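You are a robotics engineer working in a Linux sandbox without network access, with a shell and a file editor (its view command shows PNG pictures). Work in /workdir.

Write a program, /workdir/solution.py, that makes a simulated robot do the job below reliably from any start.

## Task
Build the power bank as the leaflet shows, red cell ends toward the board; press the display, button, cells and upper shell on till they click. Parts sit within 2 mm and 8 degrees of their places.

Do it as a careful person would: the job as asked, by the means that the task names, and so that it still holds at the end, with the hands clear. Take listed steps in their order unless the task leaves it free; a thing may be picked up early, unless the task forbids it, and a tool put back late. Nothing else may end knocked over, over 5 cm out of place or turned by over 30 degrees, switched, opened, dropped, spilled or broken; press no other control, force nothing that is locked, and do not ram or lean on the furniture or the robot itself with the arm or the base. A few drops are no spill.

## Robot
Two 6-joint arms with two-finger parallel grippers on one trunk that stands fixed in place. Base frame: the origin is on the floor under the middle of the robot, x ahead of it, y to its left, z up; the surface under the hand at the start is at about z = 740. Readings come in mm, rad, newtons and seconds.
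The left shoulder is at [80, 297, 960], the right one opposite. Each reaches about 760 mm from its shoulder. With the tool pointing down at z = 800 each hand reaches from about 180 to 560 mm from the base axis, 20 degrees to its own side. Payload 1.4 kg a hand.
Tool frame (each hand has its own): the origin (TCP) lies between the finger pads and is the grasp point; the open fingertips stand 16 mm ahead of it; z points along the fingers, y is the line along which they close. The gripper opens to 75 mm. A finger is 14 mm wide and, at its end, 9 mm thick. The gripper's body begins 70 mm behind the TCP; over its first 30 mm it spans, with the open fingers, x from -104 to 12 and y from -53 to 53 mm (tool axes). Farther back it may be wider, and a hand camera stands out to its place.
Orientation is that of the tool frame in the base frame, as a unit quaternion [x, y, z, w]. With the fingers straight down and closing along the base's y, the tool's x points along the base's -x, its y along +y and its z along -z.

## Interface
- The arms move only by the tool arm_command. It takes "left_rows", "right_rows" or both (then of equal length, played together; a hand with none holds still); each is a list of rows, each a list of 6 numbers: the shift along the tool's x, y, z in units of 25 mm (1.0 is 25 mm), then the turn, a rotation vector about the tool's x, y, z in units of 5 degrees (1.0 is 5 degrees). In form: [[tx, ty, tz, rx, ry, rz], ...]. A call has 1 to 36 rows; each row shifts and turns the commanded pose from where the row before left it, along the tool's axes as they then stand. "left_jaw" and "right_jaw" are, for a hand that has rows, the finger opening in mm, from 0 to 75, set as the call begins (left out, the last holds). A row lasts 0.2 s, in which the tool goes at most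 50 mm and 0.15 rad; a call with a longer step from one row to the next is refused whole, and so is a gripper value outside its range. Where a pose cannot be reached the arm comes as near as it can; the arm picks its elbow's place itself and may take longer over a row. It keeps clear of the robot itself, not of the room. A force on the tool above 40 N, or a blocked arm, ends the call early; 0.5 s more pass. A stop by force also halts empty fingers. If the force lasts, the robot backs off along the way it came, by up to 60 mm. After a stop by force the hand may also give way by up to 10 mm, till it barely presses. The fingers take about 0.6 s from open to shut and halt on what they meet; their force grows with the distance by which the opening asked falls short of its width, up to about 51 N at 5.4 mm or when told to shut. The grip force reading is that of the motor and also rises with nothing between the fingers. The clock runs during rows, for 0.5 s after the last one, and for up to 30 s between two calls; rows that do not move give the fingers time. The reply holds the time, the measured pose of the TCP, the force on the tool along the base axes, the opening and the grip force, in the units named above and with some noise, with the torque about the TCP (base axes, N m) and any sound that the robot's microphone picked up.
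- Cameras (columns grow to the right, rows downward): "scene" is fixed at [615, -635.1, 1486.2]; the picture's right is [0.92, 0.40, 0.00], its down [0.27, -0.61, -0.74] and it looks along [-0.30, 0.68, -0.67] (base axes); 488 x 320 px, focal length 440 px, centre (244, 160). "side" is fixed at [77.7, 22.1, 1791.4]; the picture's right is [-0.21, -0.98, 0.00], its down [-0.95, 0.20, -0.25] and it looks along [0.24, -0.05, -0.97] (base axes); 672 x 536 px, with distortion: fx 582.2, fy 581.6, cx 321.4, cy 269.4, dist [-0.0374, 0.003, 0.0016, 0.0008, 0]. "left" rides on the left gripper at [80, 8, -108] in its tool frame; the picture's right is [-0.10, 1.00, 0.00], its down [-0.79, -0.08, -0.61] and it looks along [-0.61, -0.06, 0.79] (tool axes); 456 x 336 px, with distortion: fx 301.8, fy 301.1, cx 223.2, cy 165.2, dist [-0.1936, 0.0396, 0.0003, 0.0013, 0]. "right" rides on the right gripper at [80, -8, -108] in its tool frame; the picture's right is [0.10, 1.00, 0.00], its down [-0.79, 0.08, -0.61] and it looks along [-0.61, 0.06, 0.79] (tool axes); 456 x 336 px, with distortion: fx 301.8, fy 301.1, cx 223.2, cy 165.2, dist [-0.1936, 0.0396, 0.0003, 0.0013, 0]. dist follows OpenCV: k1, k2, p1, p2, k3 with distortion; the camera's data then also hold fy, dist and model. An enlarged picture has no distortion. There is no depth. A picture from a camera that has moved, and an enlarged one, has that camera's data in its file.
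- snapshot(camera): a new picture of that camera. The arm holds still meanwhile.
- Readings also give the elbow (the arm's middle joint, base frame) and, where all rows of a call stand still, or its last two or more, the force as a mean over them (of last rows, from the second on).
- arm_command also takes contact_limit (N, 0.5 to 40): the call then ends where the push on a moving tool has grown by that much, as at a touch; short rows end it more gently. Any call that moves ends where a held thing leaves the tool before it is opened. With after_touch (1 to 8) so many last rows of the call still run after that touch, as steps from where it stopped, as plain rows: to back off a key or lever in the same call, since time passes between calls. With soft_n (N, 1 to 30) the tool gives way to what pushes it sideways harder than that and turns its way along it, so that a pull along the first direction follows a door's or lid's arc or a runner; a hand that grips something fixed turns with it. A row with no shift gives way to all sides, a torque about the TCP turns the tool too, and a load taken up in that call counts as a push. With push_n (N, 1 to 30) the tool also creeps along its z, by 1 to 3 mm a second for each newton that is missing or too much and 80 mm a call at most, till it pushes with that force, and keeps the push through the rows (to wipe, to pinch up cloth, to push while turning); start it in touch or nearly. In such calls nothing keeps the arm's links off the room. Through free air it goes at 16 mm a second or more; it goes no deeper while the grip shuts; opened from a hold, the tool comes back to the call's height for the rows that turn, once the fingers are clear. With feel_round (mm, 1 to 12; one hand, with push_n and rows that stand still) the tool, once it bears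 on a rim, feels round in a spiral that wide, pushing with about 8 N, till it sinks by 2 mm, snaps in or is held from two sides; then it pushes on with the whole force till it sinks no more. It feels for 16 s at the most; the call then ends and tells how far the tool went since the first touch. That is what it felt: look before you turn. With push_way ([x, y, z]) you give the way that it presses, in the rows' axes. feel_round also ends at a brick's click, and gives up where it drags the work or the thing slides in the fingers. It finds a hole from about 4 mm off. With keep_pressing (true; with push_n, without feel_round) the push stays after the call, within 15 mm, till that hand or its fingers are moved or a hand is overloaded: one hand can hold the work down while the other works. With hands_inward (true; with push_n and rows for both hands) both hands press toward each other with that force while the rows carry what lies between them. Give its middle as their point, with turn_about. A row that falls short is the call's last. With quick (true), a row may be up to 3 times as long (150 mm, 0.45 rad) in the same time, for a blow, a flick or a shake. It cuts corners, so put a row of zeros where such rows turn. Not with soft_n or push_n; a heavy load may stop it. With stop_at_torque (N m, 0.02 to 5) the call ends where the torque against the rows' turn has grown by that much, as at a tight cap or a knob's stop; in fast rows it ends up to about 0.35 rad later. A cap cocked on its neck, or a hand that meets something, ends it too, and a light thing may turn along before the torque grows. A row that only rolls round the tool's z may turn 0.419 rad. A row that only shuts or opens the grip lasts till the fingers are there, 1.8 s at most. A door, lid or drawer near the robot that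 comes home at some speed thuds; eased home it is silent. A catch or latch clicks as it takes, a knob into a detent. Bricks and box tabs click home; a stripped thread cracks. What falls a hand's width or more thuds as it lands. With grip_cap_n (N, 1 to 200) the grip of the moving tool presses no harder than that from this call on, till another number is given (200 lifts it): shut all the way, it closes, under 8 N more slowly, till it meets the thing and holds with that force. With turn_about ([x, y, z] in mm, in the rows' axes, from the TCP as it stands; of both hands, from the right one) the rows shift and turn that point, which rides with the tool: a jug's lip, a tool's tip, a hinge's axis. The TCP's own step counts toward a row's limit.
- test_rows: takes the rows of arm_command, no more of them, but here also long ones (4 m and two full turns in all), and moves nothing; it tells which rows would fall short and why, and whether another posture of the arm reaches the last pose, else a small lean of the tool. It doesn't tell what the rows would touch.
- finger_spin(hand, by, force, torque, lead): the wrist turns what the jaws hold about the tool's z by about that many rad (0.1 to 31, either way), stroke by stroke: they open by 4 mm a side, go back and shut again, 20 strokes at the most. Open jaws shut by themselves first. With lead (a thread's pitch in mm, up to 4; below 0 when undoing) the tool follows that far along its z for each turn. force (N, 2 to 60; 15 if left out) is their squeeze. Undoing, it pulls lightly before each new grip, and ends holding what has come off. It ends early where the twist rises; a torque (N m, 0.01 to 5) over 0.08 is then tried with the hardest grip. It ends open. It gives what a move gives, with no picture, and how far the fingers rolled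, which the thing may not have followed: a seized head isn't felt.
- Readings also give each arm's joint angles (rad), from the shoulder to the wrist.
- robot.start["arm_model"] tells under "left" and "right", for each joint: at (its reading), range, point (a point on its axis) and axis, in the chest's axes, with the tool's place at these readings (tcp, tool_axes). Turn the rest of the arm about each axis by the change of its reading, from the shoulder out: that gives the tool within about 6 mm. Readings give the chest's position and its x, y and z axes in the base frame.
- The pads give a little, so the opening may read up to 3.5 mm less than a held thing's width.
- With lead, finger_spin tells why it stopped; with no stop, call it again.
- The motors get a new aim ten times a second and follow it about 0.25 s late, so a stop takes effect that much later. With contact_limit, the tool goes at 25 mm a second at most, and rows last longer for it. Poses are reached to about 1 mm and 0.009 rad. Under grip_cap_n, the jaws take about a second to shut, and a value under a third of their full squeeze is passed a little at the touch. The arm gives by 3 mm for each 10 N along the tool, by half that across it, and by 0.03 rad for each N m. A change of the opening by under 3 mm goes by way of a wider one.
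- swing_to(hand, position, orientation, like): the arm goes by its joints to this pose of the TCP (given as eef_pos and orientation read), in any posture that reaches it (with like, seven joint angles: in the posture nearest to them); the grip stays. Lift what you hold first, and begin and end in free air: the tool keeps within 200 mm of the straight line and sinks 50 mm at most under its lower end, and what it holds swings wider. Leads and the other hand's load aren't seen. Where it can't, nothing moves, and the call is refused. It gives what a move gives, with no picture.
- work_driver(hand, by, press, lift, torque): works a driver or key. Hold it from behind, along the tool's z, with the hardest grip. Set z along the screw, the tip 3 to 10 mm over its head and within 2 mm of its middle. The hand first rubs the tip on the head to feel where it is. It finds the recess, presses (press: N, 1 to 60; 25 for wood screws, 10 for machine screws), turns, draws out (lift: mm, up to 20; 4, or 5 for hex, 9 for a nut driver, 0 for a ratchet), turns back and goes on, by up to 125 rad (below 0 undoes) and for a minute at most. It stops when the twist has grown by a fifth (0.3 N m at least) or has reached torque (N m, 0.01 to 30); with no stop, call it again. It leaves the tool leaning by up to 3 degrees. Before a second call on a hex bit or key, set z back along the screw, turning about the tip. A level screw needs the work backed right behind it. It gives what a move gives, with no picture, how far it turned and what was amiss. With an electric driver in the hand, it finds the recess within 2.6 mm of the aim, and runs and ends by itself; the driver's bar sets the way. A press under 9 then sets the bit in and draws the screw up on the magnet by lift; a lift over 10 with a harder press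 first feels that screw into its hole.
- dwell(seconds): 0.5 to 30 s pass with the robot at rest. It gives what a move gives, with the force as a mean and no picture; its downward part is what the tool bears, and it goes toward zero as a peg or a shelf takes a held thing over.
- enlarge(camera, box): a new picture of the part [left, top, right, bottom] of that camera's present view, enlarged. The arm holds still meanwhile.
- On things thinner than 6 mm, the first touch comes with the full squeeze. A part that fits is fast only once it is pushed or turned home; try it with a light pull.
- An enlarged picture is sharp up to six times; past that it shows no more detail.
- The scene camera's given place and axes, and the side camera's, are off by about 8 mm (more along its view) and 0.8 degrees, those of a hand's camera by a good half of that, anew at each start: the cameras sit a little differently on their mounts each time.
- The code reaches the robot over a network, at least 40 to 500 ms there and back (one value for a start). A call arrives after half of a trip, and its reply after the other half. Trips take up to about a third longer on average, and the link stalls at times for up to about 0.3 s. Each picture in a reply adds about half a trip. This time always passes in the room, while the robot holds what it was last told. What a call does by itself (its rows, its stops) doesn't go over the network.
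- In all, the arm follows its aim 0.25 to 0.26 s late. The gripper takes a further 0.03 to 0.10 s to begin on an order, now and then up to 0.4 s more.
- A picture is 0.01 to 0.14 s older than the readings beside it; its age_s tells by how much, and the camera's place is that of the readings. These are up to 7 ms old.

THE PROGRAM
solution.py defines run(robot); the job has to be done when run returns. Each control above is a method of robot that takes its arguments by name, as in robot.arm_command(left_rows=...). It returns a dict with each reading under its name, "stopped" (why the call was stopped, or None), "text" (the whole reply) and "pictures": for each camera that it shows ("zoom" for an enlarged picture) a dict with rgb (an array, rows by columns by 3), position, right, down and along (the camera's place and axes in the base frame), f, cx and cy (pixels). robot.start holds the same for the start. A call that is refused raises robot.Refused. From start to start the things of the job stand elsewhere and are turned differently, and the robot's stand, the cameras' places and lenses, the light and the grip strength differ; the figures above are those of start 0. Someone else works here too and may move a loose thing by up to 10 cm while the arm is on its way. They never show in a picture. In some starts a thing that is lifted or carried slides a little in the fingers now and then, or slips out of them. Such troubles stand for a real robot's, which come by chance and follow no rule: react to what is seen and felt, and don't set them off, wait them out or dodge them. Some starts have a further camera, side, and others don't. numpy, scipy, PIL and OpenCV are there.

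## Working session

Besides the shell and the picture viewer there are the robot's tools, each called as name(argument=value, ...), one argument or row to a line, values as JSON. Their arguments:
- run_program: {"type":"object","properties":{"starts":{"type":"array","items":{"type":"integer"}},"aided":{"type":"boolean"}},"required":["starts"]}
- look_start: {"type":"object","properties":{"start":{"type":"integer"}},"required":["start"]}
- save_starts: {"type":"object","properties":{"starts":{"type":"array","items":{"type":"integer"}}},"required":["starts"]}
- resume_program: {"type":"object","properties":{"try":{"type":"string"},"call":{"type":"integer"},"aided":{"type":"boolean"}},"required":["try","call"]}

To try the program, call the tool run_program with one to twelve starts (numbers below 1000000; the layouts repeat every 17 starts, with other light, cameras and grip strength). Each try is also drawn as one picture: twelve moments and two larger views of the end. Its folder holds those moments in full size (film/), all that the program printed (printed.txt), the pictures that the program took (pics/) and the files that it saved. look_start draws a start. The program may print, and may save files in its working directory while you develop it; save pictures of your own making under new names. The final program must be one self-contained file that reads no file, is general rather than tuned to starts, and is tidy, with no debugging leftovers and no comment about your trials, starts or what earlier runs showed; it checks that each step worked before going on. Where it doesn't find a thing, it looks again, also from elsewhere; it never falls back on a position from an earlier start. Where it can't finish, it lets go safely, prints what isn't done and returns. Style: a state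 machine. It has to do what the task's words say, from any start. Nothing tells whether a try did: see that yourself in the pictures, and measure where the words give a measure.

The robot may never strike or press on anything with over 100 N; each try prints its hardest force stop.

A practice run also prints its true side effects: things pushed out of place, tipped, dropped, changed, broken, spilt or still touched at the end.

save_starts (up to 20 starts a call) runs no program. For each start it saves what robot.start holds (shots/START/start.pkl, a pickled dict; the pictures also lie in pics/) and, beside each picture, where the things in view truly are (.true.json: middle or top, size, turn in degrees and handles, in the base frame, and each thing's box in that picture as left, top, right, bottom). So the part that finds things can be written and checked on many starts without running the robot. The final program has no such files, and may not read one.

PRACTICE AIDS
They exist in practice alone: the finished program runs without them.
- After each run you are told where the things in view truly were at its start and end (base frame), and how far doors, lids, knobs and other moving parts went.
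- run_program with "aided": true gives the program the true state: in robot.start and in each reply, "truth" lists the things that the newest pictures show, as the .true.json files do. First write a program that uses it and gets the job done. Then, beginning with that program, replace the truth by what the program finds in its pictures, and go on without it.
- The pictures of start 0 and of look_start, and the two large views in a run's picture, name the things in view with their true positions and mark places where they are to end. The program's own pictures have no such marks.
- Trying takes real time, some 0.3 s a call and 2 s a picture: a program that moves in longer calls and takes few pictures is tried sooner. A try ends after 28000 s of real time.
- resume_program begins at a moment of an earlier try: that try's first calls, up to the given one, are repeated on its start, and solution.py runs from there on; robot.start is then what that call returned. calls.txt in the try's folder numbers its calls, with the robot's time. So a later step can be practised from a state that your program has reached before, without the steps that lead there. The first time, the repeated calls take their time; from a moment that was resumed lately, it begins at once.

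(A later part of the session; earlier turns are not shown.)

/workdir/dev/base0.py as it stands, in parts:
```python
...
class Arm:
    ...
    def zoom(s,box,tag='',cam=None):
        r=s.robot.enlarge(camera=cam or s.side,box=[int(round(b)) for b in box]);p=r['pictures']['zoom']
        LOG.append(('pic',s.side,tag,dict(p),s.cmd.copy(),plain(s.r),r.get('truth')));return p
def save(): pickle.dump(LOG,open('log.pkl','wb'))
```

View /workdir/tmp/a.png

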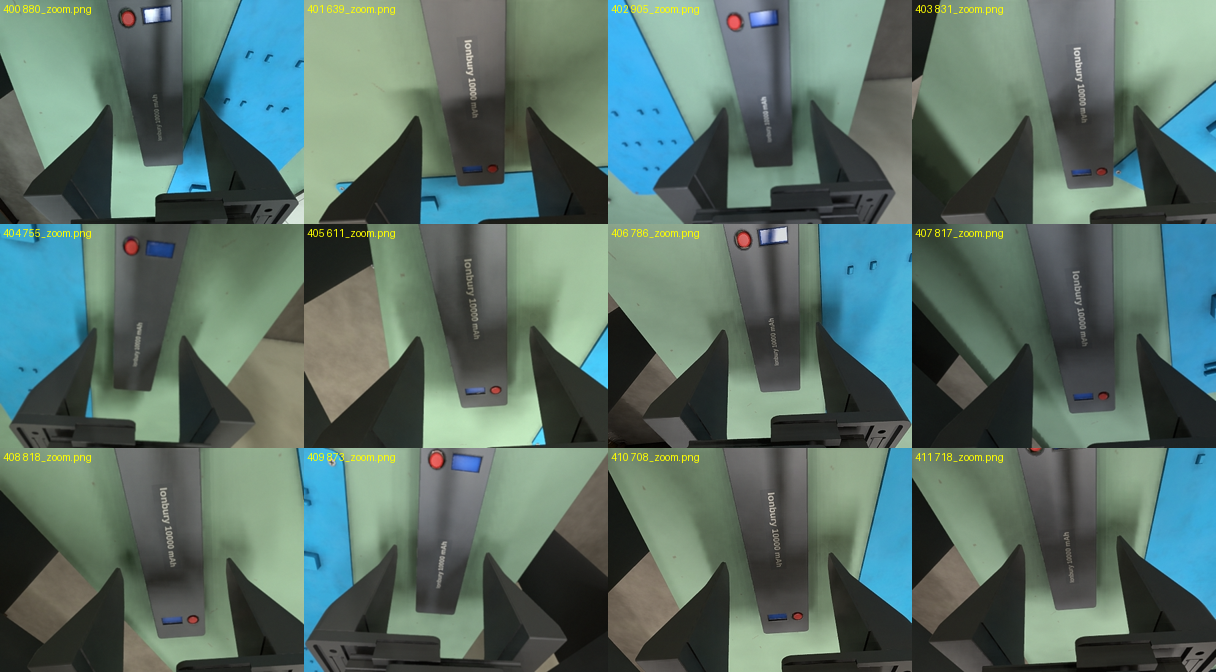

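run_program(
  starts=[412,413,414,415,416,429,430,431,432,433,438,440],
)

```text
start 412: the program ran to its end; ended at 1583 s after 722 calls; force stops 0; side effects: none; picture: runs/049_start412/film.png
truly, at the start (base frame, mm): white lower shell middle [429.0, 41.0, 747.0], turned -131.0 degrees; black contact bar middle [477.0, -11.0, 751.0], turned 106.0 degrees; yellow torch module middle [300.0, -179.0, 748.0], turned 48.0 degrees; green charger board middle [458.0, -85.0, 747.0], turned -76.0 degrees; blue charge display middle [649.0, -68.0, 747.0], turned 169.0 degrees; red button cap middle [360.0, -63.0, 748.0], turned 35.0 degrees; purple cell middle [503.0, 203.0, 749.0], turned 100.0 degrees; purple cell middle [700.0, 50.0, 752.0], turned 51.0 degrees; purple cell middle [588.0, -96.0, 752.0], turned -108.0 degrees; purple cell middle [273.0, -24.0, 749.0], turned 87.0 degrees; grey upper shell middle [657.0, 209.0, 748.0], turned 147.0 degrees; red banana plug middle [213.0, -324.0, 745.0], turned -135.0 degrees; red test lead middle [113.0, -269.0, 743.0]; red banana plug middle [168.0, -369.0, 745.0], turned -135.0 degrees
truly, at the end (base frame, mm): white lower shell middle [404.0, 56.0, 747.0], turned -133.0 degrees; black contact bar middle [410.0, 63.0, 750.0], turned 48.0 degrees; yellow torch module middle [462.0, 119.0, 751.0], turned -133.0 degrees; green charger board middle [352.0, 0.0, 749.0], turned -133.0 degrees; blue charge display middle [352.0, 10.0, 754.0], turned 47.0 degrees; red button cap middle [367.0, -3.0, 757.0], turned -106.0 degrees; purple cell middle [442.0, 82.0, 752.0], turned -133.0 degrees; purple cell middle [394.0, 29.0, 752.0], turned -133.0 degrees; purple cell middle [377.0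, 44.0, 752.0], turned -133.0 degrees; purple cell middle [426.0, 97.0, 752.0], turned -133.0 degrees; grey upper shell middle [404.0, 56.0, 755.0], turned -133.0 degrees; red banana plug middle [213.0, -324.0, 745.0], turned -135.0 degrees; red banana plug middle [168.0, -369.0, 745.0], turned -135.0 degrees
The power bank is built.

start 413: the program ran to its end; ended at 1566 s after 668 calls; force stops 0; side effects: none; picture: runs/049_start413/film.png
truly, at the start (base frame, mm): white lower shell middle [339.0, 1.0, 747.0], turned 75.0 degrees; black contact bar middle [260.0, -150.0, 748.0], turned -30.0 degrees; yellow torch module middle [539.0, -29.0, 751.0], turned -134.0 degrees; green charger board middle [388.0, -184.0, 751.0], turned -36.0 degrees; blue charge display middle [650.0, 51.0, 750.0], turned 99.0 degrees; red button cap middle [280.0, -266.0, 748.0], turned -46.0 degrees; purple cell middle [478.0, -177.0, 752.0], turned -71.0 degrees; purple cell middle [412.0, 132.0, 749.0], turned 76.0 degrees; purple cell middle [492.0, -110.0, 752.0], turned -47.0 degrees; purple cell middle [491.0, -306.0, 749.0], turned 137.0 degrees; grey upper shell middle [565.0, 208.0, 748.0], turned 45.0 degrees; red banana plug middle [213.0, -324.0, 745.0], turned -135.0 degrees; red test lead middle [113.0, -269.0, 743.0]; red banana plug middle [168.0, -369.0, 745.0], turned -135.0 degrees; leaflet middle [754.0, -164.0, 873.0], turned -145.0 degrees
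truly, at the end (base frame, mm): white lower shell middle [343.0, -1.0, 747.0], turned 78.0 degrees; black contact bar middle [341.0, -10.0, 750.0], turned -102.0 degrees; yellow torch module middle [326.0, -84.0, 751.0], turned 78.0 degrees; green charger board middle [359.0, 74.0, 749.0], turned 78.0 degrees; blue charge display middle [364.0, 66.0, 754.0], turned -102.0 degrees; red button cap middle [344.0, 70.0, 757.0], turned 67.0 degrees; purple cell middle [323.0, -43.0, 752.0], turned 78.0 degrees; purple cell middle [344.0, -47.0, 752.0], turned 78.0 degrees; purple cell middle [359.0, 23.0, 752.0], turned 78.0 degrees; purple cell middle [337.0, 28.0, 752.0], turned 78.0 degrees; grey upper shell middle [343.0, -1.0, 755.0], turned 78.0 degrees; red banana plug middle [213.0, -324.0, 745.0], turned -135.0 degrees; red banana plug middle [168.0, -369.0, 745.0], turned -135.0 degrees
The power bank is built.

start 414: the program ran to its end; ended at 1910 s after 901 calls; force stops 0; side effects: none; picture: runs/049_start414/film.png
truly, at the start (base frame, mm): white lower shell middle [436.0, 67.0, 747.0], turned 90.0 degrees; black contact bar middle [701.0, 23.0, 750.0], turned -71.0 degrees; yellow torch module middle [703.0, 143.0, 748.0], turned -48.0 degrees; green charger board middle [524.0, -189.0, 744.0], turned 149.0 degrees; blue charge display middle [498.0, -98.0, 747.0], turned 129.0 degrees; red button cap middle [604.0, 210.0, 751.0], turned 13.0 degrees; purple cell middle [478.0, 252.0, 749.0], turned -17.0 degrees; purple cell middle [638.0, -42.0, 752.0], turned -57.0 degrees; purple cell middle [670.0, 230.0, 752.0], turned -51.0 degrees; purple cell middle [522.0, 68.0, 751.0], turned 47.0 degrees; grey upper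 shell middle [513.0, 384.0, 748.0], turned 34.0 degrees; red test lead middle [470.0, -360.0, 743.0]; red banana plug middle [580.0, -392.0, 745.0], turned -90.0 degrees; black banana plug middle [580.0, -458.0, 745.0], turned -90.0 degrees; red banana plug middle [580.0, -328.0, 745.0], turned -90.0 degrees
truly, at the end (base frame, mm): white lower shell middle [446.0, 63.0, 747.0], turned 90.0 degrees; black contact bar middle [446.0, 53.0, 750.0], turned -90.0 degrees; yellow torch module middle [447.0, -23.0, 751.0], turned 90.0 degrees; green charger board middle [446.0, 139.0, 749.0], turned 91.0 degrees; blue charge display middle [453.0, 132.0, 754.0], turned -89.0 degrees; red button cap middle [433.0, 131.0, 757.0], turned 130.0 degrees; purple cell middle [457.0, 18.0, 752.0], turned 90.0 degrees; purple cell middle [457.0, 89.0, 752.0], turned 90.0 degrees; purple cell middle [435.0, 89.0, 752.0], turned 90.0 degrees; purple cell middle [435.0, 18.0, 752.0], turned 90.0 degrees; grey upper shell middle [446.0, 63.0, 755.0], turned 90.0 degrees
The power bank is built.

start 415: the program ran to its end; ended at 1660 s after 806 calls; force stops 0; side effects: none; picture: runs/049_start415/film.png
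truly, at the start (base frame, mm): white lower shell middle [465.0, 50.0, 747.0], turned 136.0 degrees; black contact bar middle [347.0, -94.0, 748.0], turned -102.0 degrees; yellow torch module middle [321.0, -12.0, 748.0], turned 81.0 degrees; green charger board middle [383.0, 15.0, 744.0], turned -40.0 degrees; blue charge display middle [383.0, -263.0, 750.0], turned 126.0 degrees; red button cap middle [349.0, -393.0, 748.0], turned -60.0 degrees; purple cell middle [566.0, 40.0, 751.0], turned 119.0 degrees; purple cell middle [285.0, -176.0, 749.0], turned -12.0 degrees; purple cell middle [500.0, -141.0, 752.0], turned -65.0 degrees; purple cell middle [698.0, 142.0, 749.0], turned -49.0 degrees; grey upper shell middle [555.0, 165.0, 748.0], turned 43.0 degrees; red banana plug middle [213.0, -394.0, 745.0], turned -135.0 degrees; red test lead middle [113.0, -340.0, 743.0]
truly, at the end (base frame, mm): white lower shell middle [466.0, 49.0, 747.0], turned 136.0 degrees; black contact bar middle [473.0, 42.0, 750.0], turned -44.0 degrees; yellow torch module middle [528.0, -11.0, 751.0], turned 136.0 degrees; green charger board middle [412.0, 102.0, 749.0], turned 137.0 degrees; blue charge display middle [422.0, 102.0, 754.0], turned 137.0 degrees; red button cap middle [408.0, 88.0, 757.0], turned 88.0 degrees; purple cell middle [507.0, 25.0, 752.0], turned 136.0 degrees; purple cell middle [455.0, 75.0, 752.0], turned 136.0 degrees; purple cell middle [491.0, 10.0, 752.0], turned 136.0 degrees; purple cell middle [440.0, 60.0, 752.0], turned 136.0 degrees; grey upper shell middle [466.0, 49.0, 755.0], turned 136.0 degrees; red banana plug middle [213.0, -394.0, 745.0], turned -135.0 degrees
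Interrupted: the right arm was stopped: stopped in row 34 (right hand): the held thing left the tool; the commanded pose is now the measured one
The power bank is built.

start 416: the program ran to its end; ended at 2321 s after 1002 calls; force stops 0; side effects: none; picture: runs/049_start416/film.png
truly, at the start (base frame, mm): white lower shell middle [281.0, 8.0, 747.0], turned 138.0 degrees; black contact bar middle [430.0, 59.0, 751.0], turned -163.0 degrees; yellow torch module middle [487.0, 1.0, 751.0], turned -129.0 degrees; green charger board middle [275.0, -132.0, 744.0], turned 92.0 degrees; blue charge display middle [549.0, -37.0, 749.0], turned 136.0 degrees; red button cap middle [548.0, 22.0, 744.0], turned 92.0 degrees; purple cell middle [328.0, 174.0, 749.0], turned 116.0 degrees; purple cell middle [224.0, 181.0, 749.0], turned 68.0 degrees; purple cell middle [528.0, 177.0, 752.0], turned 120.0 degrees; purple cell middle [457.0, 354.0, 749.0], turned 80.0 degrees; grey upper shell middle [322.0, 347.0, 748.0], turned 146.0 degrees; red test lead middle [320.0, -410.0, 743.0]; red banana plug middle [430.0, -378.0, 745.0], turned -90.0 degrees; red banana plug middle [430.0, -442.0, 745.0], turned -90.0 degrees; black banana plug middle [430.0, -508.0, 745.0], turned -90.0 degrees
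truly, at the end (base frame, mm): white lower shell middle [400.0, -234.0, 747.0], turned 150.0 degrees; black contact bar middle [409.0, -238.0, 750.0], turned 149.0 degrees; yellow torch module middle [474.0, -277.0, 751.0], turned 150.0 degrees; green charger board middle [335.0, -194.0, 749.0], turned 150.0 degrees; blue charge display middle [345.0, -192.0, 754.0], turned 150.0 degrees; red button cap middle [335.0, -209.0, 757.0], turned 166.0 degrees; purple cell middle [445.0, -247.0, 752.0], turned 150.0 degrees; purple cell middle [372.0, -230.0, 752.0], turned 149.0 degrees; purple cell middle [383.0, -210.0, 752.0], turned 149.0 degrees; purple cell middle [434.0, -266.0, 752.0], turned 150.0 degrees; grey upper shell middle [400.0, -234.0, 755.0], turned 150.0 degrees; red test lead middle [320.0, -410.0, 743.0]; red banana plug middle [430.0, -378.0, 745.0], turned -90.0 degrees
The power bank is built.

start 429: the program ran to its end; ended at 1287 s after 636 calls; force stops 0; side effects: none; picture: runs/049_start429/film.png
truly, at the start (base frame, mm): white lower shell middle [429.0, 41.0, 747.0], turned -131.0 degrees; black contact bar middle [477.0, -11.0, 751.0], turned 106.0 degrees; yellow torch module middle [300.0, -179.0, 748.0], turned 48.0 degrees; green charger board middle [458.0, -85.0, 747.0], turned -76.0 degrees; blue charge display middle [649.0, -68.0, 747.0], turned 169.0 degrees; red button cap middle [360.0, -63.0, 748.0], turned 35.0 degrees; purple cell middle [503.0, 203.0, 749.0], turned 100.0 degrees; purple cell middle [700.0, 50.0, 752.0], turned 51.0 degrees; purple cell middle [588.0, -96.0, 752.0], turned -108.0 degrees; purple cell middle [273.0, -24.0, 749.0], turned 87.0 degrees; grey upper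 shell middle [657.0, 209.0, 748.0], turned 147.0 degrees; red banana plug middle [168.0, -369.0, 745.0], turned -135.0 degrees; red banana plug middle [213.0, -324.0, 745.0], turned -135.0 degrees; wiring chart middle [292.0, -731.0, 873.0], turned -135.0 degrees; red test lead middle [113.0, -269.0, 743.0]
truly, at the end (base frame, mm): white lower shell middle [434.0, 44.0, 747.0], turned -129.0 degrees; black contact bar middle [440.0, 52.0, 750.0], turned 50.0 degrees; yellow torch module middle [488.0, 110.0, 751.0], turned -129.0 degrees; green charger board middle [386.0, -14.0, 749.0], turned -129.0 degrees; blue charge display middle [385.0, -4.0, 754.0], turned 51.0 degrees; red button cap middle [400.0, -17.0, 757.0], turned -88.0 degrees; purple cell middle [471.0, 72.0, 752.0], turned -129.0 degrees; purple cell middle [725.0, 64.0, 752.0], turned 38.0 degrees; purple cell middle [409.0, 31.0, 752.0], turned -129.0 degrees; purple cell middle [454.0, 86.0, 752.0], turned -129.0 degrees; grey upper shell middle [657.0, 209.0, 748.0], turned 147.0 degrees; red banana plug middle [213.0, -324.0, 745.0], turned -135.0 degrees; red banana plug middle [168.0, -369.0, 745.0], turned -135.0 degrees
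Not done, as the cell is out of reach. Still to be fitted: cell, upper shell.

start 430: the program ran to its end; ended at 1454 s after 691 calls; force stops 0; side effects: none; picture: runs/049_start430/film.png
truly, at the start (base frame, mm): white lower shell middle [339.0, 1.0, 747.0], turned 75.0 degrees; black contact bar middle [260.0, -150.0, 748.0], turned -30.0 degrees; yellow torch module middle [539.0, -29.0, 751.0], turned -134.0 degrees; green charger board middle [388.0, -184.0, 751.0], turned -36.0 degrees; blue charge display middle [650.0, 51.0, 750.0], turned 99.0 degrees; red button cap middle [280.0, -266.0, 748.0], turned -46.0 degrees; purple cell middle [478.0, -177.0, 752.0], turned -71.0 degrees; purple cell middle [412.0, 132.0, 749.0], turned 76.0 degrees; purple cell middle [492.0, -110.0, 752.0], turned -47.0 degrees; purple cell middle [491.0, -306.0, 749.0], turned 137.0 degrees; grey upper shell middle [565.0, 208.0, 748.0], turned 45.0 degrees; red banana plug middle [213.0, -324.0, 745.0], turned -135.0 degrees; red test lead middle [113.0, -269.0, 743.0]; red banana plug middle [168.0, -369.0, 745.0], turned -135.0 degrees; leaflet middle [754.0, -164.0, 873.0], turned -145.0 degrees
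truly, at the end (base frame, mm): white lower shell middle [352.0, 5.0, 747.0], turned 74.0 degrees; black contact bar middle [350.0, -5.0, 750.0], turned -106.0 degrees; yellow torch module middle [329.0, -77.0, 751.0], turned 74.0 degrees; green charger board middle [374.0, 78.0, 749.0], turned 74.0 degrees; blue charge display middle [379.0, 69.0, 754.0], turned -105.0 degrees; red button cap middle [360.0, 75.0, 757.0], turned 63.0 degrees; purple cell middle [329.0, -36.0, 752.0], turned 74.0 degrees; purple cell middle [351.0, -42.0, 752.0], turned 74.0 degrees; purple cell middle [370.0, 27.0, 752.0], turned 74.0 degrees; purple cell middle [349.0, 33.0, 752.0], turned 74.0 degrees; grey upper shell middle [352.0, 5.0, 755.0], turned 74.0 degrees; red banana plug middle [213.0, -324.0, 745.0], turned -135.0 degrees; red banana plug middle [168.0, -369.0, 745.0], turned -135.0 degrees
The power bank is built.

start 431: the program ran to its end; ended at 2095 s after 881 calls; force stops 0; side effects: none; picture: runs/049_start431/film.png
truly, at the start (base frame, mm): white lower shell middle [436.0, 67.0, 747.0], turned 90.0 degrees; black contact bar middle [701.0, 23.0, 750.0], turned -71.0 degrees; yellow torch module middle [703.0, 143.0, 748.0], turned -48.0 degrees; green charger board middle [524.0, -189.0, 744.0], turned 149.0 degrees; blue charge display middle [498.0, -98.0, 747.0], turned 129.0 degrees; red button cap middle [604.0, 210.0, 751.0], turned 13.0 degrees; purple cell middle [478.0, 252.0, 749.0], turned -17.0 degrees; purple cell middle [638.0, -42.0, 752.0], turned -57.0 degrees; purple cell middle [670.0, 230.0, 752.0], turned -51.0 degrees; purple cell middle [522.0, 68.0, 751.0], turned 47.0 degrees; grey upper shell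 middle [513.0, 384.0, 748.0], turned 34.0 degrees; red test lead middle [470.0, -360.0, 743.0]; red banana plug middle [580.0, -392.0, 745.0], turned -90.0 degrees; black banana plug middle [580.0, -458.0, 745.0], turned -90.0 degrees; red banana plug middle [580.0, -328.0, 745.0], turned -90.0 degrees
truly, at the end (base frame, mm): white lower shell middle [452.0, 70.0, 747.0], turned 90.0 degrees; black contact bar middle [452.0, 60.0, 750.0], turned -90.0 degrees; yellow torch module middle [452.0, -16.0, 751.0], turned 90.0 degrees; green charger board middle [453.0, 146.0, 749.0], turned 90.0 degrees; blue charge display middle [460.0, 139.0, 754.0], turned -91.0 degrees; red button cap middle [440.0, 139.0, 757.0], turned 102.0 degrees; purple cell middle [463.0, 25.0, 752.0], turned 90.0 degrees; purple cell middle [463.0, 96.0, 752.0], turned 90.0 degrees; purple cell middle [441.0, 97.0, 752.0], turned 90.0 degrees; purple cell middle [441.0, 25.0, 752.0], turned 90.0 degrees; grey upper shell middle [452.0, 70.0, 755.0], turned 90.0 degrees
Interrupted: the right arm was stopped: stopped in row 10 (right hand): the held thing left the tool; the commanded pose is now the measured one
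The power bank is built.

start 432: the program ran to its end; ended at 1822 s after 878 calls; force stops 0; side effects: none; picture: runs/049_start432/film.png
truly, at the start (base frame, mm): white lower shell middle [465.0, 50.0, 747.0], turned 136.0 degrees; black contact bar middle [347.0, -94.0, 748.0], turned -102.0 degrees; yellow torch module middle [321.0, -12.0, 748.0], turned 81.0 degrees; green charger board middle [383.0, 15.0, 744.0], turned -40.0 degrees; blue charge display middle [383.0, -263.0, 750.0], turned 126.0 degrees; red button cap middle [349.0, -393.0, 748.0], turned -60.0 degrees; purple cell middle [566.0, 40.0, 751.0], turned 119.0 degrees; purple cell middle [285.0, -176.0, 749.0], turned -12.0 degrees; purple cell middle [500.0, -141.0, 752.0], turned -65.0 degrees; purple cell middle [698.0, 142.0, 749.0], turned -49.0 degrees; grey upper shell middle [555.0, 165.0, 748.0], turned 43.0 degrees; red banana plug middle [213.0, -394.0, 745.0], turned -135.0 degrees; red test lead middle [113.0, -340.0, 743.0]; red banana plug middle [168.0, -440.0, 745.0], turned -135.0 degrees; leaflet middle [759.0, -259.0, 873.0], turned -148.0 degrees; black banana plug middle [121.0, -486.0, 745.0], turned -135.0 degrees
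truly, at the end (base frame, mm): white lower shell middle [476.0, 61.0, 747.0], turned 133.0 degrees; black contact bar middle [482.0, 54.0, 750.0], turned -46.0 degrees; yellow torch module middle [535.0, -1.0, 751.0], turned 134.0 degrees; green charger board middle [424.0, 116.0, 749.0], turned 134.0 degrees; blue charge display middle [434.0, 116.0, 754.0], turned -46.0 degrees; red button cap middle [420.0, 102.0, 757.0], turned 85.0 degrees; purple cell middle [515.0, 36.0, 752.0], turned 133.0 degrees; purple cell middle [466.0, 88.0, 752.0], turned 133.0 degrees; purple cell middle [499.0, 20.0, 752.0], turned 134.0 degrees; purple cell middle [449.0, 73.0, 752.0], turned 134.0 degrees; grey upper shell middle [476.0, 61.0, 755.0], turned 133.0 degrees; red banana plug middle [213.0, -394.0, 745.0], turned -135.0 degrees
The power bank is built.

start 433: the program ran to its end; ended at 1977 s after 901 calls; force stops 0; side effects: none; picture: runs/049_start433/film.png
truly, at the start (base frame, mm): white lower shell middle [281.0, 8.0, 747.0], turned 138.0 degrees; black contact bar middle [430.0, 59.0, 751.0], turned -163.0 degrees; yellow torch module middle [487.0, 1.0, 751.0], turned -129.0 degrees; green charger board middle [275.0, -132.0, 744.0], turned 92.0 degrees; blue charge display middle [549.0, -37.0, 749.0], turned 136.0 degrees; red button cap middle [548.0, 22.0, 744.0], turned 92.0 degrees; purple cell middle [328.0, 174.0, 749.0], turned 116.0 degrees; purple cell middle [224.0, 181.0, 749.0], turned 68.0 degrees; purple cell middle [528.0, 177.0, 752.0], turned 120.0 degrees; purple cell middle [457.0, 354.0, 749.0], turned 80.0 degrees; grey upper shell middle [322.0, 347.0, 748.0], turned 146.0 degrees; red banana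 plug middle [429.0, -378.0, 745.0], turned -90.0 degrees; red test lead middle [320.0, -410.0, 743.0]; red banana plug middle [429.0, -442.0, 745.0], turned -90.0 degrees; leaflet middle [710.0, 65.0, 873.0], turned -96.0 degrees
truly, at the end (base frame, mm): white lower shell middle [382.0, -232.0, 747.0], turned 135.0 degrees; black contact bar middle [389.0, -238.0, 750.0], turned 135.0 degrees; yellow torch module middle [443.0, -292.0, 751.0], turned 135.0 degrees; green charger board middle [329.0, -178.0, 749.0], turned 135.0 degrees; blue charge display middle [339.0, -178.0, 754.0], turned 135.0 degrees; red button cap middle [325.0, -192.0, 757.0], turned 134.0 degrees; purple cell middle [422.0, -256.0, 752.0], turned 135.0 degrees; purple cell middle [356.0, -221.0, 752.0], turned 135.0 degrees; purple cell middle [406.0, -271.0, 752.0], turned 135.0 degrees; purple cell middle [371.0, -205.0, 752.0], turned 135.0 degrees; grey upper shell middle [382.0, -232.0, 755.0], turned 135.0 degrees; red test lead middle [320.0, -410.0, 743.0]; red banana plug middle [429.0, -378.0, 745.0], turned -90.0 degrees
The power bank is built.

start 438: the program ran to its end; ended at 1416 s after 691 calls; force stops 0; side effects: none; picture: runs/049_start438/film.png
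truly, at the start (base frame, mm): white lower shell middle [328.0, -134.0, 747.0], turned -136.0 degrees; black contact bar middle [263.0, -94.0, 748.0], turned 160.0 degrees; yellow torch module middle [478.0, -199.0, 751.0], turned 49.0 degrees; green charger board middle [225.0, -345.0, 744.0], turned -104.0 degrees; blue charge display middle [450.0, -160.0, 750.0], turned -73.0 degrees; red button cap middle [589.0, -104.0, 751.0], turned 24.0 degrees; purple cell middle [508.0, -27.0, 751.0], turned 172.0 degrees; purple cell middle [202.0, -213.0, 749.0], turned -127.0 degrees; purple cell middle [383.0, 34.0, 749.0], turned 139.0 degrees; purple cell middle [288.0, -220.0, 749.0], turned 44.0 degrees; grey upper shell middle [581.0, 121.0, 748.0], turned 14.0 degrees; leaflet middle [593.0, -398.0, 873.0], turned -150.0 degrees
truly, at the end (base frame, mm): white lower shell middle [330.0, -132.0, 747.0], turned -137.0 degrees; black contact bar middle [337.0, -126.0, 750.0], turned -136.0 degrees; yellow torch module middle [392.0, -74.0, 751.0], turned -137.0 degrees; green charger board middle [275.0, -184.0, 749.0], turned -137.0 degrees; blue charge display middle [276.0, -174.0, 754.0], turned -137.0 degrees; red button cap middle [289.0, -189.0, 757.0], turned 69.0 degrees; purple cell middle [371.0, -110.0, 752.0], turned -137.0 degrees; purple cell middle [318.0, -159.0, 752.0], turned -137.0 degrees; purple cell middle [355.0, -93.0, 752.0], turned -137.0 degrees; purple cell middle [303.0, -143.0, 752.0], turned -137.0 degrees; grey upper shell middle [330.0, -132.0, 755.0], turned -137.0 degrees
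Interrupted: the right arm was stopped: stopped in row 11 (right hand): the held thing left the tool; the commanded pose is now the measured one
The power bank is built.

start 440: the program ran to its end; ended at 1614 s after 724 calls; force stops 0; side effects: none; picture: runs/049_start440/film.png
truly, at the start (base frame, mm): white lower shell middle [491.0, 150.0, 747.0], turned 85.0 degrees; black contact bar middle [704.0, -41.0, 750.0], turned -45.0 degrees; yellow torch module middle [489.0, 2.0, 748.0], turned -134.0 degrees; green charger board middle [606.0, 48.0, 747.0], turned -80.0 degrees; blue charge display middle [595.0, 142.0, 750.0], turned 130.0 degrees; red button cap middle [639.0, 110.0, 751.0], turned -109.0 degrees; purple cell middle [547.0, 432.0, 749.0], turned -97.0 degrees; purple cell middle [503.0, -78.0, 749.0], turned -13.0 degrees; purple cell middle [393.0, 276.0, 749.0], turned 41.0 degrees; purple cell middle [409.0, 191.0, 749.0], turned 74.0 degrees; grey upper shell middle [412.0, 424.0, 748.0], turned 118.0 degrees; red test lead middle [470.0, -310.0, 743.0]; red banana plug middle [579.0, -342.0, 745.0], turned -90.0 degrees; black banana plug middle [580.0, -408.0, 745.0], turned -90.0 degrees; red banana plug middle [579.0, -278.0, 745.0], turned -90.0 degrees
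truly, at the end (base frame, mm): white lower shell middle [497.0, 149.0, 747.0], turned 85.0 degrees; black contact bar middle [495.0, 140.0, 750.0], turned -95.0 degrees; yellow torch module middle [489.0, 64.0, 751.0], turned 85.0 degrees; green charger board middle [504.0, 226.0, 749.0], turned 85.0 degrees; blue charge display middle [510.0, 218.0, 754.0], turned 84.0 degrees; red button cap middle [491.0, 220.0, 757.0], turned -144.0 degrees; purple cell middle [510.0, 175.0, 752.0], turned 84.0 degrees; purple cell middle [488.0, 177.0, 752.0], turned 85.0 degrees; purple cell middle [481.0, 105.0, 752.0], turned 84.0 degrees; purple cell middle [503.0, 103.0, 752.0], turned 85.0 degrees; grey upper shell middle [497.0, 149.0, 755.0], turned 85.0 degrees; red test lead middle [470.0, -310.0, 743.0]
The power bank is built.
```

```bash
cd /workdir; d=runs/049_start429; wc -l $d/calls.txt; ls $d/pics | sed 's/\..*//' | uniq | tail -100 | tr '\n' ' '; tail -190 $d/calls.txt | awk '{printf "%s:%s:%s ", $1,$2,substr($4,1,4)}'
```

```text
636 runs/049_start429/calls.txt
292_zoom 296_zoom 305_zoom 307_zoom 315_zoom 319_zoom 321_zoom 323_zoom 327_zoom 332_zoom 337_zoom 340_zoom 348_zoom 352_zoom 353_zoom 363_zoom 368_zoom 371_zoom 373_zoom 375_zoom 377_zoom 379_zoom 386_zoom 391_zoom 393_zoom 396_zoom 406_zoom 411_zoom 413_zoom 416_zoom 422_zoom 426_zoom 428_zoom 430_zoom 433_zoom 441_zoom 449_zoom 451_zoom 454_zoom 456_zoom 463_zoom 468_zoom 470_zoom 473_zoom 475_zoom 479_zoom 489_zoom 495_zoom 497_zoom 499_zoom 505_zoom 511_zoom 513_zoom 515_zoom 517_zoom 519_zoom 521_zoom 523_zoom 527_zoom 531_zoom 541_zoom 548_zoom 551_zoom 557_zoom 561_zoom 575_zoom 585_zoom 587_zoom 589_zoom 594_zoom 598_zoom 600_zoom 602_zoom 606_zoom 610_zoom 620_zoom 624_zoom 626_zoom 628_zoom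 641_zoom 648_zoom 649_zoom 650_zoom 651_zoom 658_zoom 659_zoom 664_zoom 665_zoom 666_zoom 670_zoom 671_zoom 672_zoom 676_zoom 677_zoom 678_zoom 682_zoom 683_zoom 684_zoom 691_zoom 692_zoom 447:848.7:enla 448:849.9:arm_ 449:852.7:arm_ 450:855.5:arm_ 451:858.3:arm_ 452:861.3:arm_ 453:861.4:enla 454:861.9:test 455:869.7:arm_ 456:876.5:arm_ 457:877.5:swin 458:877.7:enla 459:884.3:arm_ 460:884.4:enla 461:891.2:arm_ 462:891.3:enla 463:898.1:arm_ 464:898.2:enla 465:905.0:arm_ 466:905.1:enla 467:911.9:arm_ 468:912.0:enla 469:918.7:arm_ 470:918.9:enla 471:922.0:arm_ 472:923.8:arm_ 473:924.0:enla 474:925.4:arm_ 475:928.0:arm_ 476:929.3:arm_ 477:929.4:enla 478:931.1:arm_ 479:937.4:arm_ 480:943.7:arm_ 481:946.4:arm_ 482:947.5:arm_ 483:948.5:arm_ 484:951.2:arm_ 485:953.4:arm_ 486:955.4:arm_ 487:955.6:enla 488:957.6:test 489:964.6:arm_ 490:965.5:swin 491:965.6:test 492:971.3:arm_ 493:972.1:swin 494:972.3:enla 495:979.1:arm_ 496:979.2:enla 497:980.3:arm_ 498:983.7:arm_ 499:985.6:arm_ 500:987.0:arm_ 501:990.0:arm_ 502:990.2:enla 503:992.5:test 504:996.0:arm_ 505:996.8:swin 506:996.9:enla 507:1004.2:arm_ 508:1006.9:arm_ 509:1008.5:arm_ 510:1010.2:arm_ 511:1011.8:arm_ 512:1013.5:arm_ 513:1015.1:arm_ 514:1016.8:arm_ 515:1018.5:arm_ 516:1019.5:arm_ 517:1022.6:arm_ 518:1025.0:arm_ 519:1025.8:arm_ 520:1026.0:enla 521:1028.2:test 522:1036.1:arm_ 523:1037.5:arm_ 524:1038.4:swin 525:1039.4:arm_ 526:1039.5:test 527:1044.0:arm_ 528:1044.8:swin 529:1044.9:enla 530:1051.8:arm_ 531:1051.9:enla 532:1059.2:arm_ 533:1059.3:enla 534:1061.3:arm_ 535:1064.2:arm_ 536:1066.0:arm_ 537:1068.8:arm_ 538:1069.0:enla 539:1069.5:test 540:1072.0:arm_ 541:1072.8:swin 542:1072.9:enla 543:1079.7:arm_ 544:1079.8:enla 545:1086.7:arm_ 546:1086.8:enla 547:1090.3:arm_ 548:1092.3:arm_ 549:1092.4:enla 550:1094.0:arm_ 551:1096.9:arm_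 552:1098.0:arm_ 553:1098.2:enla 554:1100.0:arm_ 555:1106.3:arm_ 556:1108.3:arm_ 557:1110.2:arm_ 558:1111.8:arm_ 559:1112.7:arm_ 560:1115.3:arm_ 561:1117.5:arm_ 562:1119.6:arm_ 563:1119.7:enla 564:1126.1:test 565:1133.8:arm_ 566:1134.6:swin 567:1134.7:enla 568:1141.4:arm_ 569:1141.8:enla 570:1148.2:arm_ 571:1148.3:enla 572:1149.4:arm_ 573:1152.6:arm_ 574:1157.7:arm_ 575:1158.6:arm_ 576:1160.2:arm_ 577:1163.0:arm_ 578:1165.1:arm_ 579:1165.9:arm_ 580:1173.7:test 581:1176.2:arm_ 582:1177.0:swin 583:1177.1:enla 584:1183.5:test 585:1190.4:arm_ 586:1191.2:swin 587:1191.4:test 588:1195.8:arm_ 589:1196.6:swin 590:1196.8:enla 591:1197.0:enla 592:1197.8:enla 593:1199.0:enla 594:1200.6:test 595:1205.0:arm_ 596:1205.9:swin 597:1206.0:test 598:1210.8:arm_ 599:1211.7:swin 600:1211.8:enla 601:1212.1:enla 602:1216.8:test 603:1221.4:arm_ 604:1222.2:swin 605:1222.4:enla 606:1222.8:enla 607:1225.3:enla 608:1227.3:test 609:1232.1:arm_ 610:1232.9:swin 611:1233.1:enla 612:1233.4:enla 613:1233.9:enla 614:1240.9:test 615:1244.5:arm_ 616:1245.4:swin 617:1245.5:enla 618:1245.8:enla 619:1248.7:enla 620:1251.4:test 621:1255.0:arm_ 622:1255.9:swin 623:1256.0:enla 624:1256.2:enla 625:1256.9:enla 626:1264.0:test 627:1268.7:arm_ 628:1269.5:swin 629:1269.7:test 630:1273.5:arm_ 631:1274.3:swin 632:1274.5:enla 633:1274.8:enla 634:1282.8:test 635:1286.5:arm_ 636:1287.3:swin 
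```

```bash
cd /workdir && cat src/80_plan.py
```

```text
# ---------------------------------------------------------------------------
# Planning: which hand takes a part how, and whether it must be set down on the way
# ---------------------------------------------------------------------------

# With the fingertips on the bench, the heels touch it at one lean and the camera at another; each lies so far from them.
HEEL_LEAN, HEEL_REACH, CAMERA_LEAN, CAMERA_REACH = 22 * DEG, 54.0, 50 * DEG, 150.0
CARRY_HEIGHT = BENCH_TOP + 45
HOME = np.array([300.0, 0.0])
PUSH_RUN = 22.0     # how far the fingertips go when they push a cell along
AWKWARD, FAIR, HOPELESS = 8.0, 15.0, 100.0


def workable(poses, width, floor):
    """Hand poses with their fingertips kept off the floor and their lean limited to suit, and what that costs."""
    lean = np.arctan2(-poses[:, 2, 0], -poses[:, 2, 2])
    slant = np.abs(poses[:, 2, 1])
    height = poses[:, 2, :3] @ FINGERTIP + poses[:, 2, 3] - slant * (width / 2 + FINGER_THICKNESS + 3) - floor - 0.8
    corner = FINGER_WIDTH / 2 * np.abs(np.sin(lean.clip(-HEEL_LEAN - 0.07, CAMERA_LEAN + 0.04)))
    room = np.clip(height, corner, 14)
    excess = lean - np.clip(lean, -HEEL_LEAN - room / HEEL_REACH, CAMERA_LEAN + room / CAMERA_REACH)
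    upright = np.tile(np.eye(4), (len(poses), 1, 1))
    upright[:, :3, :3] = Rotation.from_rotvec(np.outer(excess, Y)).as_matrix()
    poses = poses @ shift(*FINGERTIP) @ upright @ shift(*-FINGERTIP)
    rise = np.clip(corner - height, 0, None)
    poses[:, 2, 3] += rise
    fine = (np.abs(excess) < 13 * DEG) & (slant < 0.4) & (rise < corner + 2.5 * np.cos(lean))
    return poses, np.where(fine, rise / 6 + 3 * np.abs(excess), np.inf)


def sight_cost(arm, poses, points):
    """The cost of hand poses from which the robot's beam hides these points, or what is about them."""
    eyes = (poses @ arm.mount.value)[:, :3, 3]
    share = (BEAM.high[2] - points[..., 2]) / np.maximum(eyes[:, 2] - points[..., 2], 1)
    return np.clip(BEAM.high[0] + 6 - points[..., 0] - share.clip(0, 1) * (eyes - points)[:, 0], 0, None)


def rough_grasps(thing, arm):
    """Grasps for where the hand can only just get to a part: far out, or close by the robot's beam. They are not square
    to the part, which turns as the fingers shut.

    The fingertips should go some way past its widest place, or it may be squeezed out ahead of them. Where they
    cannot, a long, thin part can still be caught by its nearest corner.
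    """
    T, points = thing.pose(), thing.points()
    bearing, tall = heading(thing.middle() - SHOULDER * (1, arm.sign, 1)), np.ptp(points[:, 2])
    depths, grasps = (6, 9, 13, 20) + (0,) * (thing.kind.spin is None), []
    for yaw, lean, depth in itertools.product(np.arange(-36, 37, 6), np.array([-26, 30, 42, 50, 55]) * DEG, depths):
        frame, sine = turn(Z, (bearing if lean > 0 else math.pi) + yaw * DEG), abs(math.sin(lean))
        x, y, z = apply(inv(frame), points).T
        across = (y.min() + y.max()) / 2
        widest = x[np.abs(y - across) > np.ptp(y) / 2 - 0.3].min()
        front = min(widest + depth, x.mean() + 12) if depth else x.min() + 9
        height = max(min(8 + 4 * (lean > CAMERA_LEAN + 0.05), 0.7 * tall), FINGER_WIDTH / 2 * sine + 1)
        corner = min((tall - 2 - height) / sine, FINGER_WIDTH / 2) * math.cos(lean)
        tips = hand_pose((front - corner, across, z.min() + height), math.pi * (lean < 0), lean)
        G = inv(T) @ frame @ tips @ shift(*-FINGERTIP)
        skew = math.acos(min(np.abs(G[:3, 1]).max(), 1))
        risk = 500 / depth ** 2 if depth else 30 - min(np.ptp(y) / 4, x.mean() - x.min())
        grasps.append(Grasp(G, np.ptp(y), False, 5 * skew + risk + max(np.ptp(y) - 60, 0) / 2, True))
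    return grasps


@dataclass
class Move:
    thing: Thing
    arm: Arm
    grasp: Grasp
    origin: np.ndarray      # the part's pose where it is taken, turned in the way that goes with the grasp
    direct: bool            # whether it goes into the shell without being set down
    cost: float
    hover: float = 0.0      # how far over the grasp the hand lines up
    width: float = 0.0      # the opening at which the fingers took hold


class Planner:
    def __init__(self, world, room):
        self.world, self.room = world, room
        self.failures = []          # arms, poses in which they did not get on, and how much that tells against like poses
        self.topples = Counter()    # for each manner of grasp, how often a part fell over when set down in it

    def clearance(self, *without):
        return Clearance(self.room, [thing for thing in self.world.things if thing.known and thing not in without
                                     and thing.carrier not in (*without, *self.world.arms)])

    def hand_costs(self, clearance, arm, poses, width):
        """The cost of hand poses, which is the higher the more they are like those that have failed."""
        costs = 1 + clearance.cost(arm, poses, width)
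        for T, price in ((T, price) for by, T, price in self.failures if by is arm):
            near = np.linalg.norm(poses[:, :2, 3] - T[:2, 3], axis=1) < 20
            costs += price * near * np.exp(7 * ((poses[:, :3, :3] * T[:3, :3]).sum((1, 2)) - 3))
        return costs

    def grasp_costs(self, clearance, kind, grasps, rests):
        """For each pose of a part at rest, each arm and each grasp: the cost of that hand pose."""
        floors = np.array([apply(T, kind.shape.points)[:, 2].min() for T in rests])
        costs = np.full((len(rests), 2, len(grasps)), np.inf)
        for number, grasp in enumerate(grasps):
            poses, cost = workable(rests @ grasp.G, grasp.width, floors)
            some = np.flatnonzero(np.isfinite(cost))
            hovering = shift(z=14) @ poses[some]
            for side, arm in enumerate(self.world.arms if len(some) else ()):
                costs[some, side, number] = (cost[some] + grasp.cost * (not grasp.fits) + 2 * self.topples[grasp.manner()]
                                             + sight_cost(arm, hovering, (poses[some] @ shift(*FINGERTIP))[:, :3, 3])
                                             + self.hand_costs(clearance, arm, poses[some], grasp.width))
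        return costs

    def seat_costs(self, clearance, grasps, seats):
        """As grasp_costs, for putting a part into its seat."""
        costs = np.full((len(seats), 2, len(grasps)), np.inf)
        for number, grasp in enumerate(grasps):
            for side, arm in enumerate(self.world.arms if grasp.fits else ()):
                costs[:, side, number] = grasp.cost + self.hand_costs(clearance, arm, seats @ grasp.G, grasp.width)
        return costs

    def resting_places(self, clearance, kind, faces):
        """Poses in which a part could be set down on bare bench, at places spread about the middle."""
        taken = np.float32(~self.room.bench | (clearance.wide > BENCH_TOP))
        crowded = np.float32(cv2.dilate(clearance.tops, disc(36)) > 0)
        half = math.ceil(kind.shape.reach / GRID) + 1
        places = []
        for face, yaw in itertools.product(faces, np.arange(0, 360, 15 if kind.shape.reach > 50 else 30)):
            T = kind.resting(face, (0, 0, 0), yaw * DEG)
            foot = np.zeros((2 * half + 1,) * 2, np.float32)
            cv2.fillConvexPoly(foot, np.int32(np.rint(outline_of(apply(T, kind.shape.points))[:, ::-1] / GRID)) + half, 1)
            free = (cv2.filter2D(taken, -1, foot) < 0.5) & (MAP_CELLS[..., 0] > 220)
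            fits, crowding = MAP_CELLS[free], cv2.filter2D(crowded, -1, foot / foot.sum())[free]
            for wish in itertools.product((290, 370, 440), (-200, -70, 70, 200)) if len(fits) else ():
                places.append(shift(*fits[(np.linalg.norm(fits - wish, axis=1) + 200 * crowding).argmin()], BENCH_TOP) @ T)
        return np.unique(np.reshape(places, (-1, 4, 4)), axis=0)

    def can_seat(self, arm, hand, width):
        """Whether an arm can take this pose over the shell."""
        loads = self.world.riders(arm)
        return self.clearance(self.world.shell, *loads).cost(arm, hand[None], width)[0] < HOPELESS / 2

    def shell_costs(self, poses, steps):
        """For poses of the lower shell: the cost of the hardest of these steps."""
        clearance = Clearance(self.room, [])
        return np.max([self.seat_costs(clearance, kind.grasps, poses @ seat).min((1, 2)) for kind, seat in steps], 0)

    def plan(self, things, steps):
        """The first move on the cheapest way to bring one of these parts into its seat; it may be to move another away.

        For the lower shell: to a place at which all the steps can be done.
        """
        kind, grasps = things[0].kind, things[0].kind.grasps
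        move = self.cheapest(things, steps, grasps)
        for thing in things if move.cost > FAIR and kind.shape.reach < 50 else ():
            rough = [grasp for arm in self.world.arms for grasp in rough_grasps(thing, arm)]
            costs = self.grasp_costs(self.clearance(thing), kind, rough, thing.pose()[None]).min((0, 1))
            more = kind.grasps + [rough[k] for k in np.argsort(costs)[:8]]
            if (other := self.cheapest([thing], steps, more)).cost <= move.cost:
                move, grasps = other, more
        return move if move.cost < FAIR else self.make_room(move, steps, grasps)

    def make_room(self, move, steps, grasps):
        """The move that takes away a part which is in the way of this move, or else this move."""
        def pick_cost(*without):
            return self.grasp_costs(self.clearance(thing, *without), thing.kind, grasps, origins).min()

        thing = move.thing
        origins = thing.pose() @ np.array(thing.kind.turns)
        near = [other for other in self.world.riders(None)
                if other is not thing and distance(other.pose(), thing.pose()) < 200 and not self.world.lying_on(other)]
        other = min(near, key=pick_cost, default=thing)
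        if pick_cost(other) < pick_cost() - 8:
            return min(move, self.removal(other, steps), key=lambda move: move.cost)
        return move

    def removal(self, thing, steps):
        """The move that sets a part down elsewhere, till its turn comes."""
        return self.cheapest([thing], steps, thing.kind.grasps, False)

    def touch(self, cell, seat):
        """The move that brings a hand over a cell which lies in its seat, and best also past the cell's higher end."""
        past = seat @ shift(x=np.sign(cell.pose()[2, 0]) * (CELL.shape.high[0] + PUSH_RUN), z=CELL.entry)
        pressing, pushing = self.seat_costs(self.clearance(self.world.shell, cell), CELL.grasps, np.array([seat, past]))
        costs = pressing + np.minimum(pushing, HOPELESS)
        side, number = np.unravel_index(costs.argmin(), costs.shape)
        return Move(cell, self.world.arms[side], CELL.grasps[number], seat, True, costs.min())

    def ways(self, things, steps, grasps):
        """For a part that is held, by each arm and in each grasp: the costs of seating it at once, and of going on by
        way of each of some resting places; and those places."""
        kind, shell = things[0].kind, self.world.shell
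        upright = all(kind.face_down(thing.pose()) is kind.faces[0] for thing in things)
        clearance = self.clearance(*things[:1] if len(things) == 1 else ())
        places = self.resting_places(clearance, kind, kind.faces[:1] if upright else kind.faces)
        costs = self.grasp_costs(clearance, kind, grasps, places) + 1
        if kind is LOWER:
            finish, resting = np.full(costs.shape[1:], np.inf), 5 * self.shell_costs(places, steps)
        else:
            seat = shell.pose() @ next(seat for fitted, seat in steps if fitted is kind)
            finish = self.seat_costs(self.clearance(shell, *things), grasps, seat[None])[0]
            resting = np.full(len(places), np.inf)
        for _ in range(4):
            held = np.minimum(finish, (costs + resting[:, None, None]).min(0, initial=np.inf))
            resting = np.minimum(resting, (costs + held).min((1, 2)))
        return finish, costs + resting[:, None, None], places

    def cheapest(self, things, steps, grasps, due=True):
        finish, onward, _ = self.ways(things, steps, grasps)
        finish = np.where(due, finish, np.inf)
        held, moves = np.minimum(finish, onward.min(0, initial=np.inf)), []
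        for thing in things:
            origins = thing.pose() @ np.array(thing.kind.turns)
            total = held + self.grasp_costs(self.clearance(thing), thing.kind, grasps, origins)
            alike, side, number = np.unravel_index(total.argmin(), total.shape)
            moves.append(Move(thing, self.world.arms[side], grasps[number], origins[alike],
                              bool(finish[side, number] <= held[side, number] < np.inf), total.min()))
        return min(moves, key=lambda move: move.cost)

    def place_for(self, move, steps):
        """Where best to set down the part that is held; where it came from, if nothing else will do."""
        thing = move.thing
        present = Grasp(inv(thing.node.value), move.width, False, HOPELESS)
        _, onward, places = self.ways([thing], steps, thing.kind.grasps + [present])
        costs = onward[:, self.world.arms.index(move.arm), -1]
        return places[costs.argmin()] if np.isfinite(costs).any() else move.origin

    def view_of(self, point):
        """An arm, and a pose from which its camera shows all about a point, clear of the fingers."""
        clearance, views = self.clearance(), []
        for arm in self.world.arms:
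            target = apply(arm.mount.value, (0, -60, 340))
            turns = [hand_pose((0, 0, 0), yaw * DEG, lean * DEG) for yaw in range(-90, 91, 15) for lean in range(-30, 31, 10)]
            poses = np.array([shift(*point) @ T @ shift(*-target) for T in turns])
            steepness = poses[:, 2, :3] @ unit(target - arm.mount.value[:3, 3])
            costs = (self.hand_costs(clearance, arm, poses, OPEN) + sight_cost(arm, poses, point - 20 * X)
                     + 8 * steepness + poses[:, 0, 0] + 10 * bool(self.world.riders(arm)))
            views.append((costs.min(), arm.side, arm, poses[costs.argmin()]))
        return min(views)[2:]

    def routes(self, arm, goal):
        """Ways from where a hand is to a goal, the best first: up, across by the joints, and down; some of them bowed."""
        start, clearance = arm.pose(), self.clearance()
        load = np.vstack([finger_corners(arm.width), *(apply(thing.node.value, thing.kind.shape.corners)
                                                       for thing in self.world.riders(arm))])
        first, last = joints_for(start, arm.sign), joints_for(goal, arm.sign)
        shares = np.linspace(0, 1, 2 + int(np.abs((last - first) * (18, 14, 12, 10, 9, 9)).max()))
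        level = np.array([tool_at(first + share * (last - first), arm.sign) for share in shares])
        lowest = (level[:, 2, :3] @ np.vstack([load, CAMERA_POINTS, BODY_POINTS]).T).min(1)
        level[:, 2, 3] = np.maximum(start[2, 3] + shares * (goal[2, 3] - start[2, 3]), CARRY_HEIGHT - lowest)
        bow = np.sqrt(np.sin(math.pi * shares).clip(0))
        homeward = HOME - level[:, :2, 3]
        homeward /= np.maximum(np.linalg.norm(homeward, axis=1, keepdims=True), 100)
        routes = []
        for pull, lift in itertools.product((0, 50, 110), (0, 60)):
            path = level.copy()
            path[:, :3, 3] += bow[:, None] * np.c_[pull * homeward, np.full(len(path), lift)]
            cost = clearance.body_cost(path, load) + np.minimum(arm.reach_cost(path), 3)
            routes.append((cost.max() + cost.mean() + (pull + lift) / 100, len(routes), path))
        for _, _, path in sorted(routes):
            yield [T for A, B in zip([start, *path], [*path, goal]) for T in between(A, B)]
```

```bash
cd /workdir && rm -f tmp/* && python3 - <<'E'
import glob
from PIL import Image,ImageDraw
W,H=304,224
fs=[f for f in sorted(glob.glob('runs/049_start429/pics/*zoom.png')) if int(f.split('/')[-1].split('_')[0])>=541][:28]
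fs=[f for f in fs if int(f.split('/')[-1].split('_')[0]) in (541,548,551,557,561,575,620,624,626,628,641,648,649,650,651,658)]
sheet=Image.new('RGB',(W*4,H*4))
for i,f in enumerate(fs):
    im=Image.open(f).convert('RGB').resize((W,H));ImageDraw.Draw(im).text((3,3),f.split('/')[-1],fill='yellow')
    sheet.paste(im,(i%4*W,i//4*H))
sheet.save('tmp/a.png')
E
cat runs/049_start429/pics/626_zoom.json
```

```text
{"position": [563.5, 82.9, 784.0], "right": [0.2173, 0.968, 0.1254], "down": [0.0095, -0.1306, 0.9914], "along": [0.9761, -0.2142, -0.0375], "f": 739.5, "cx": 237.2, "cy": 376.1, "age_s": 0.035}
```

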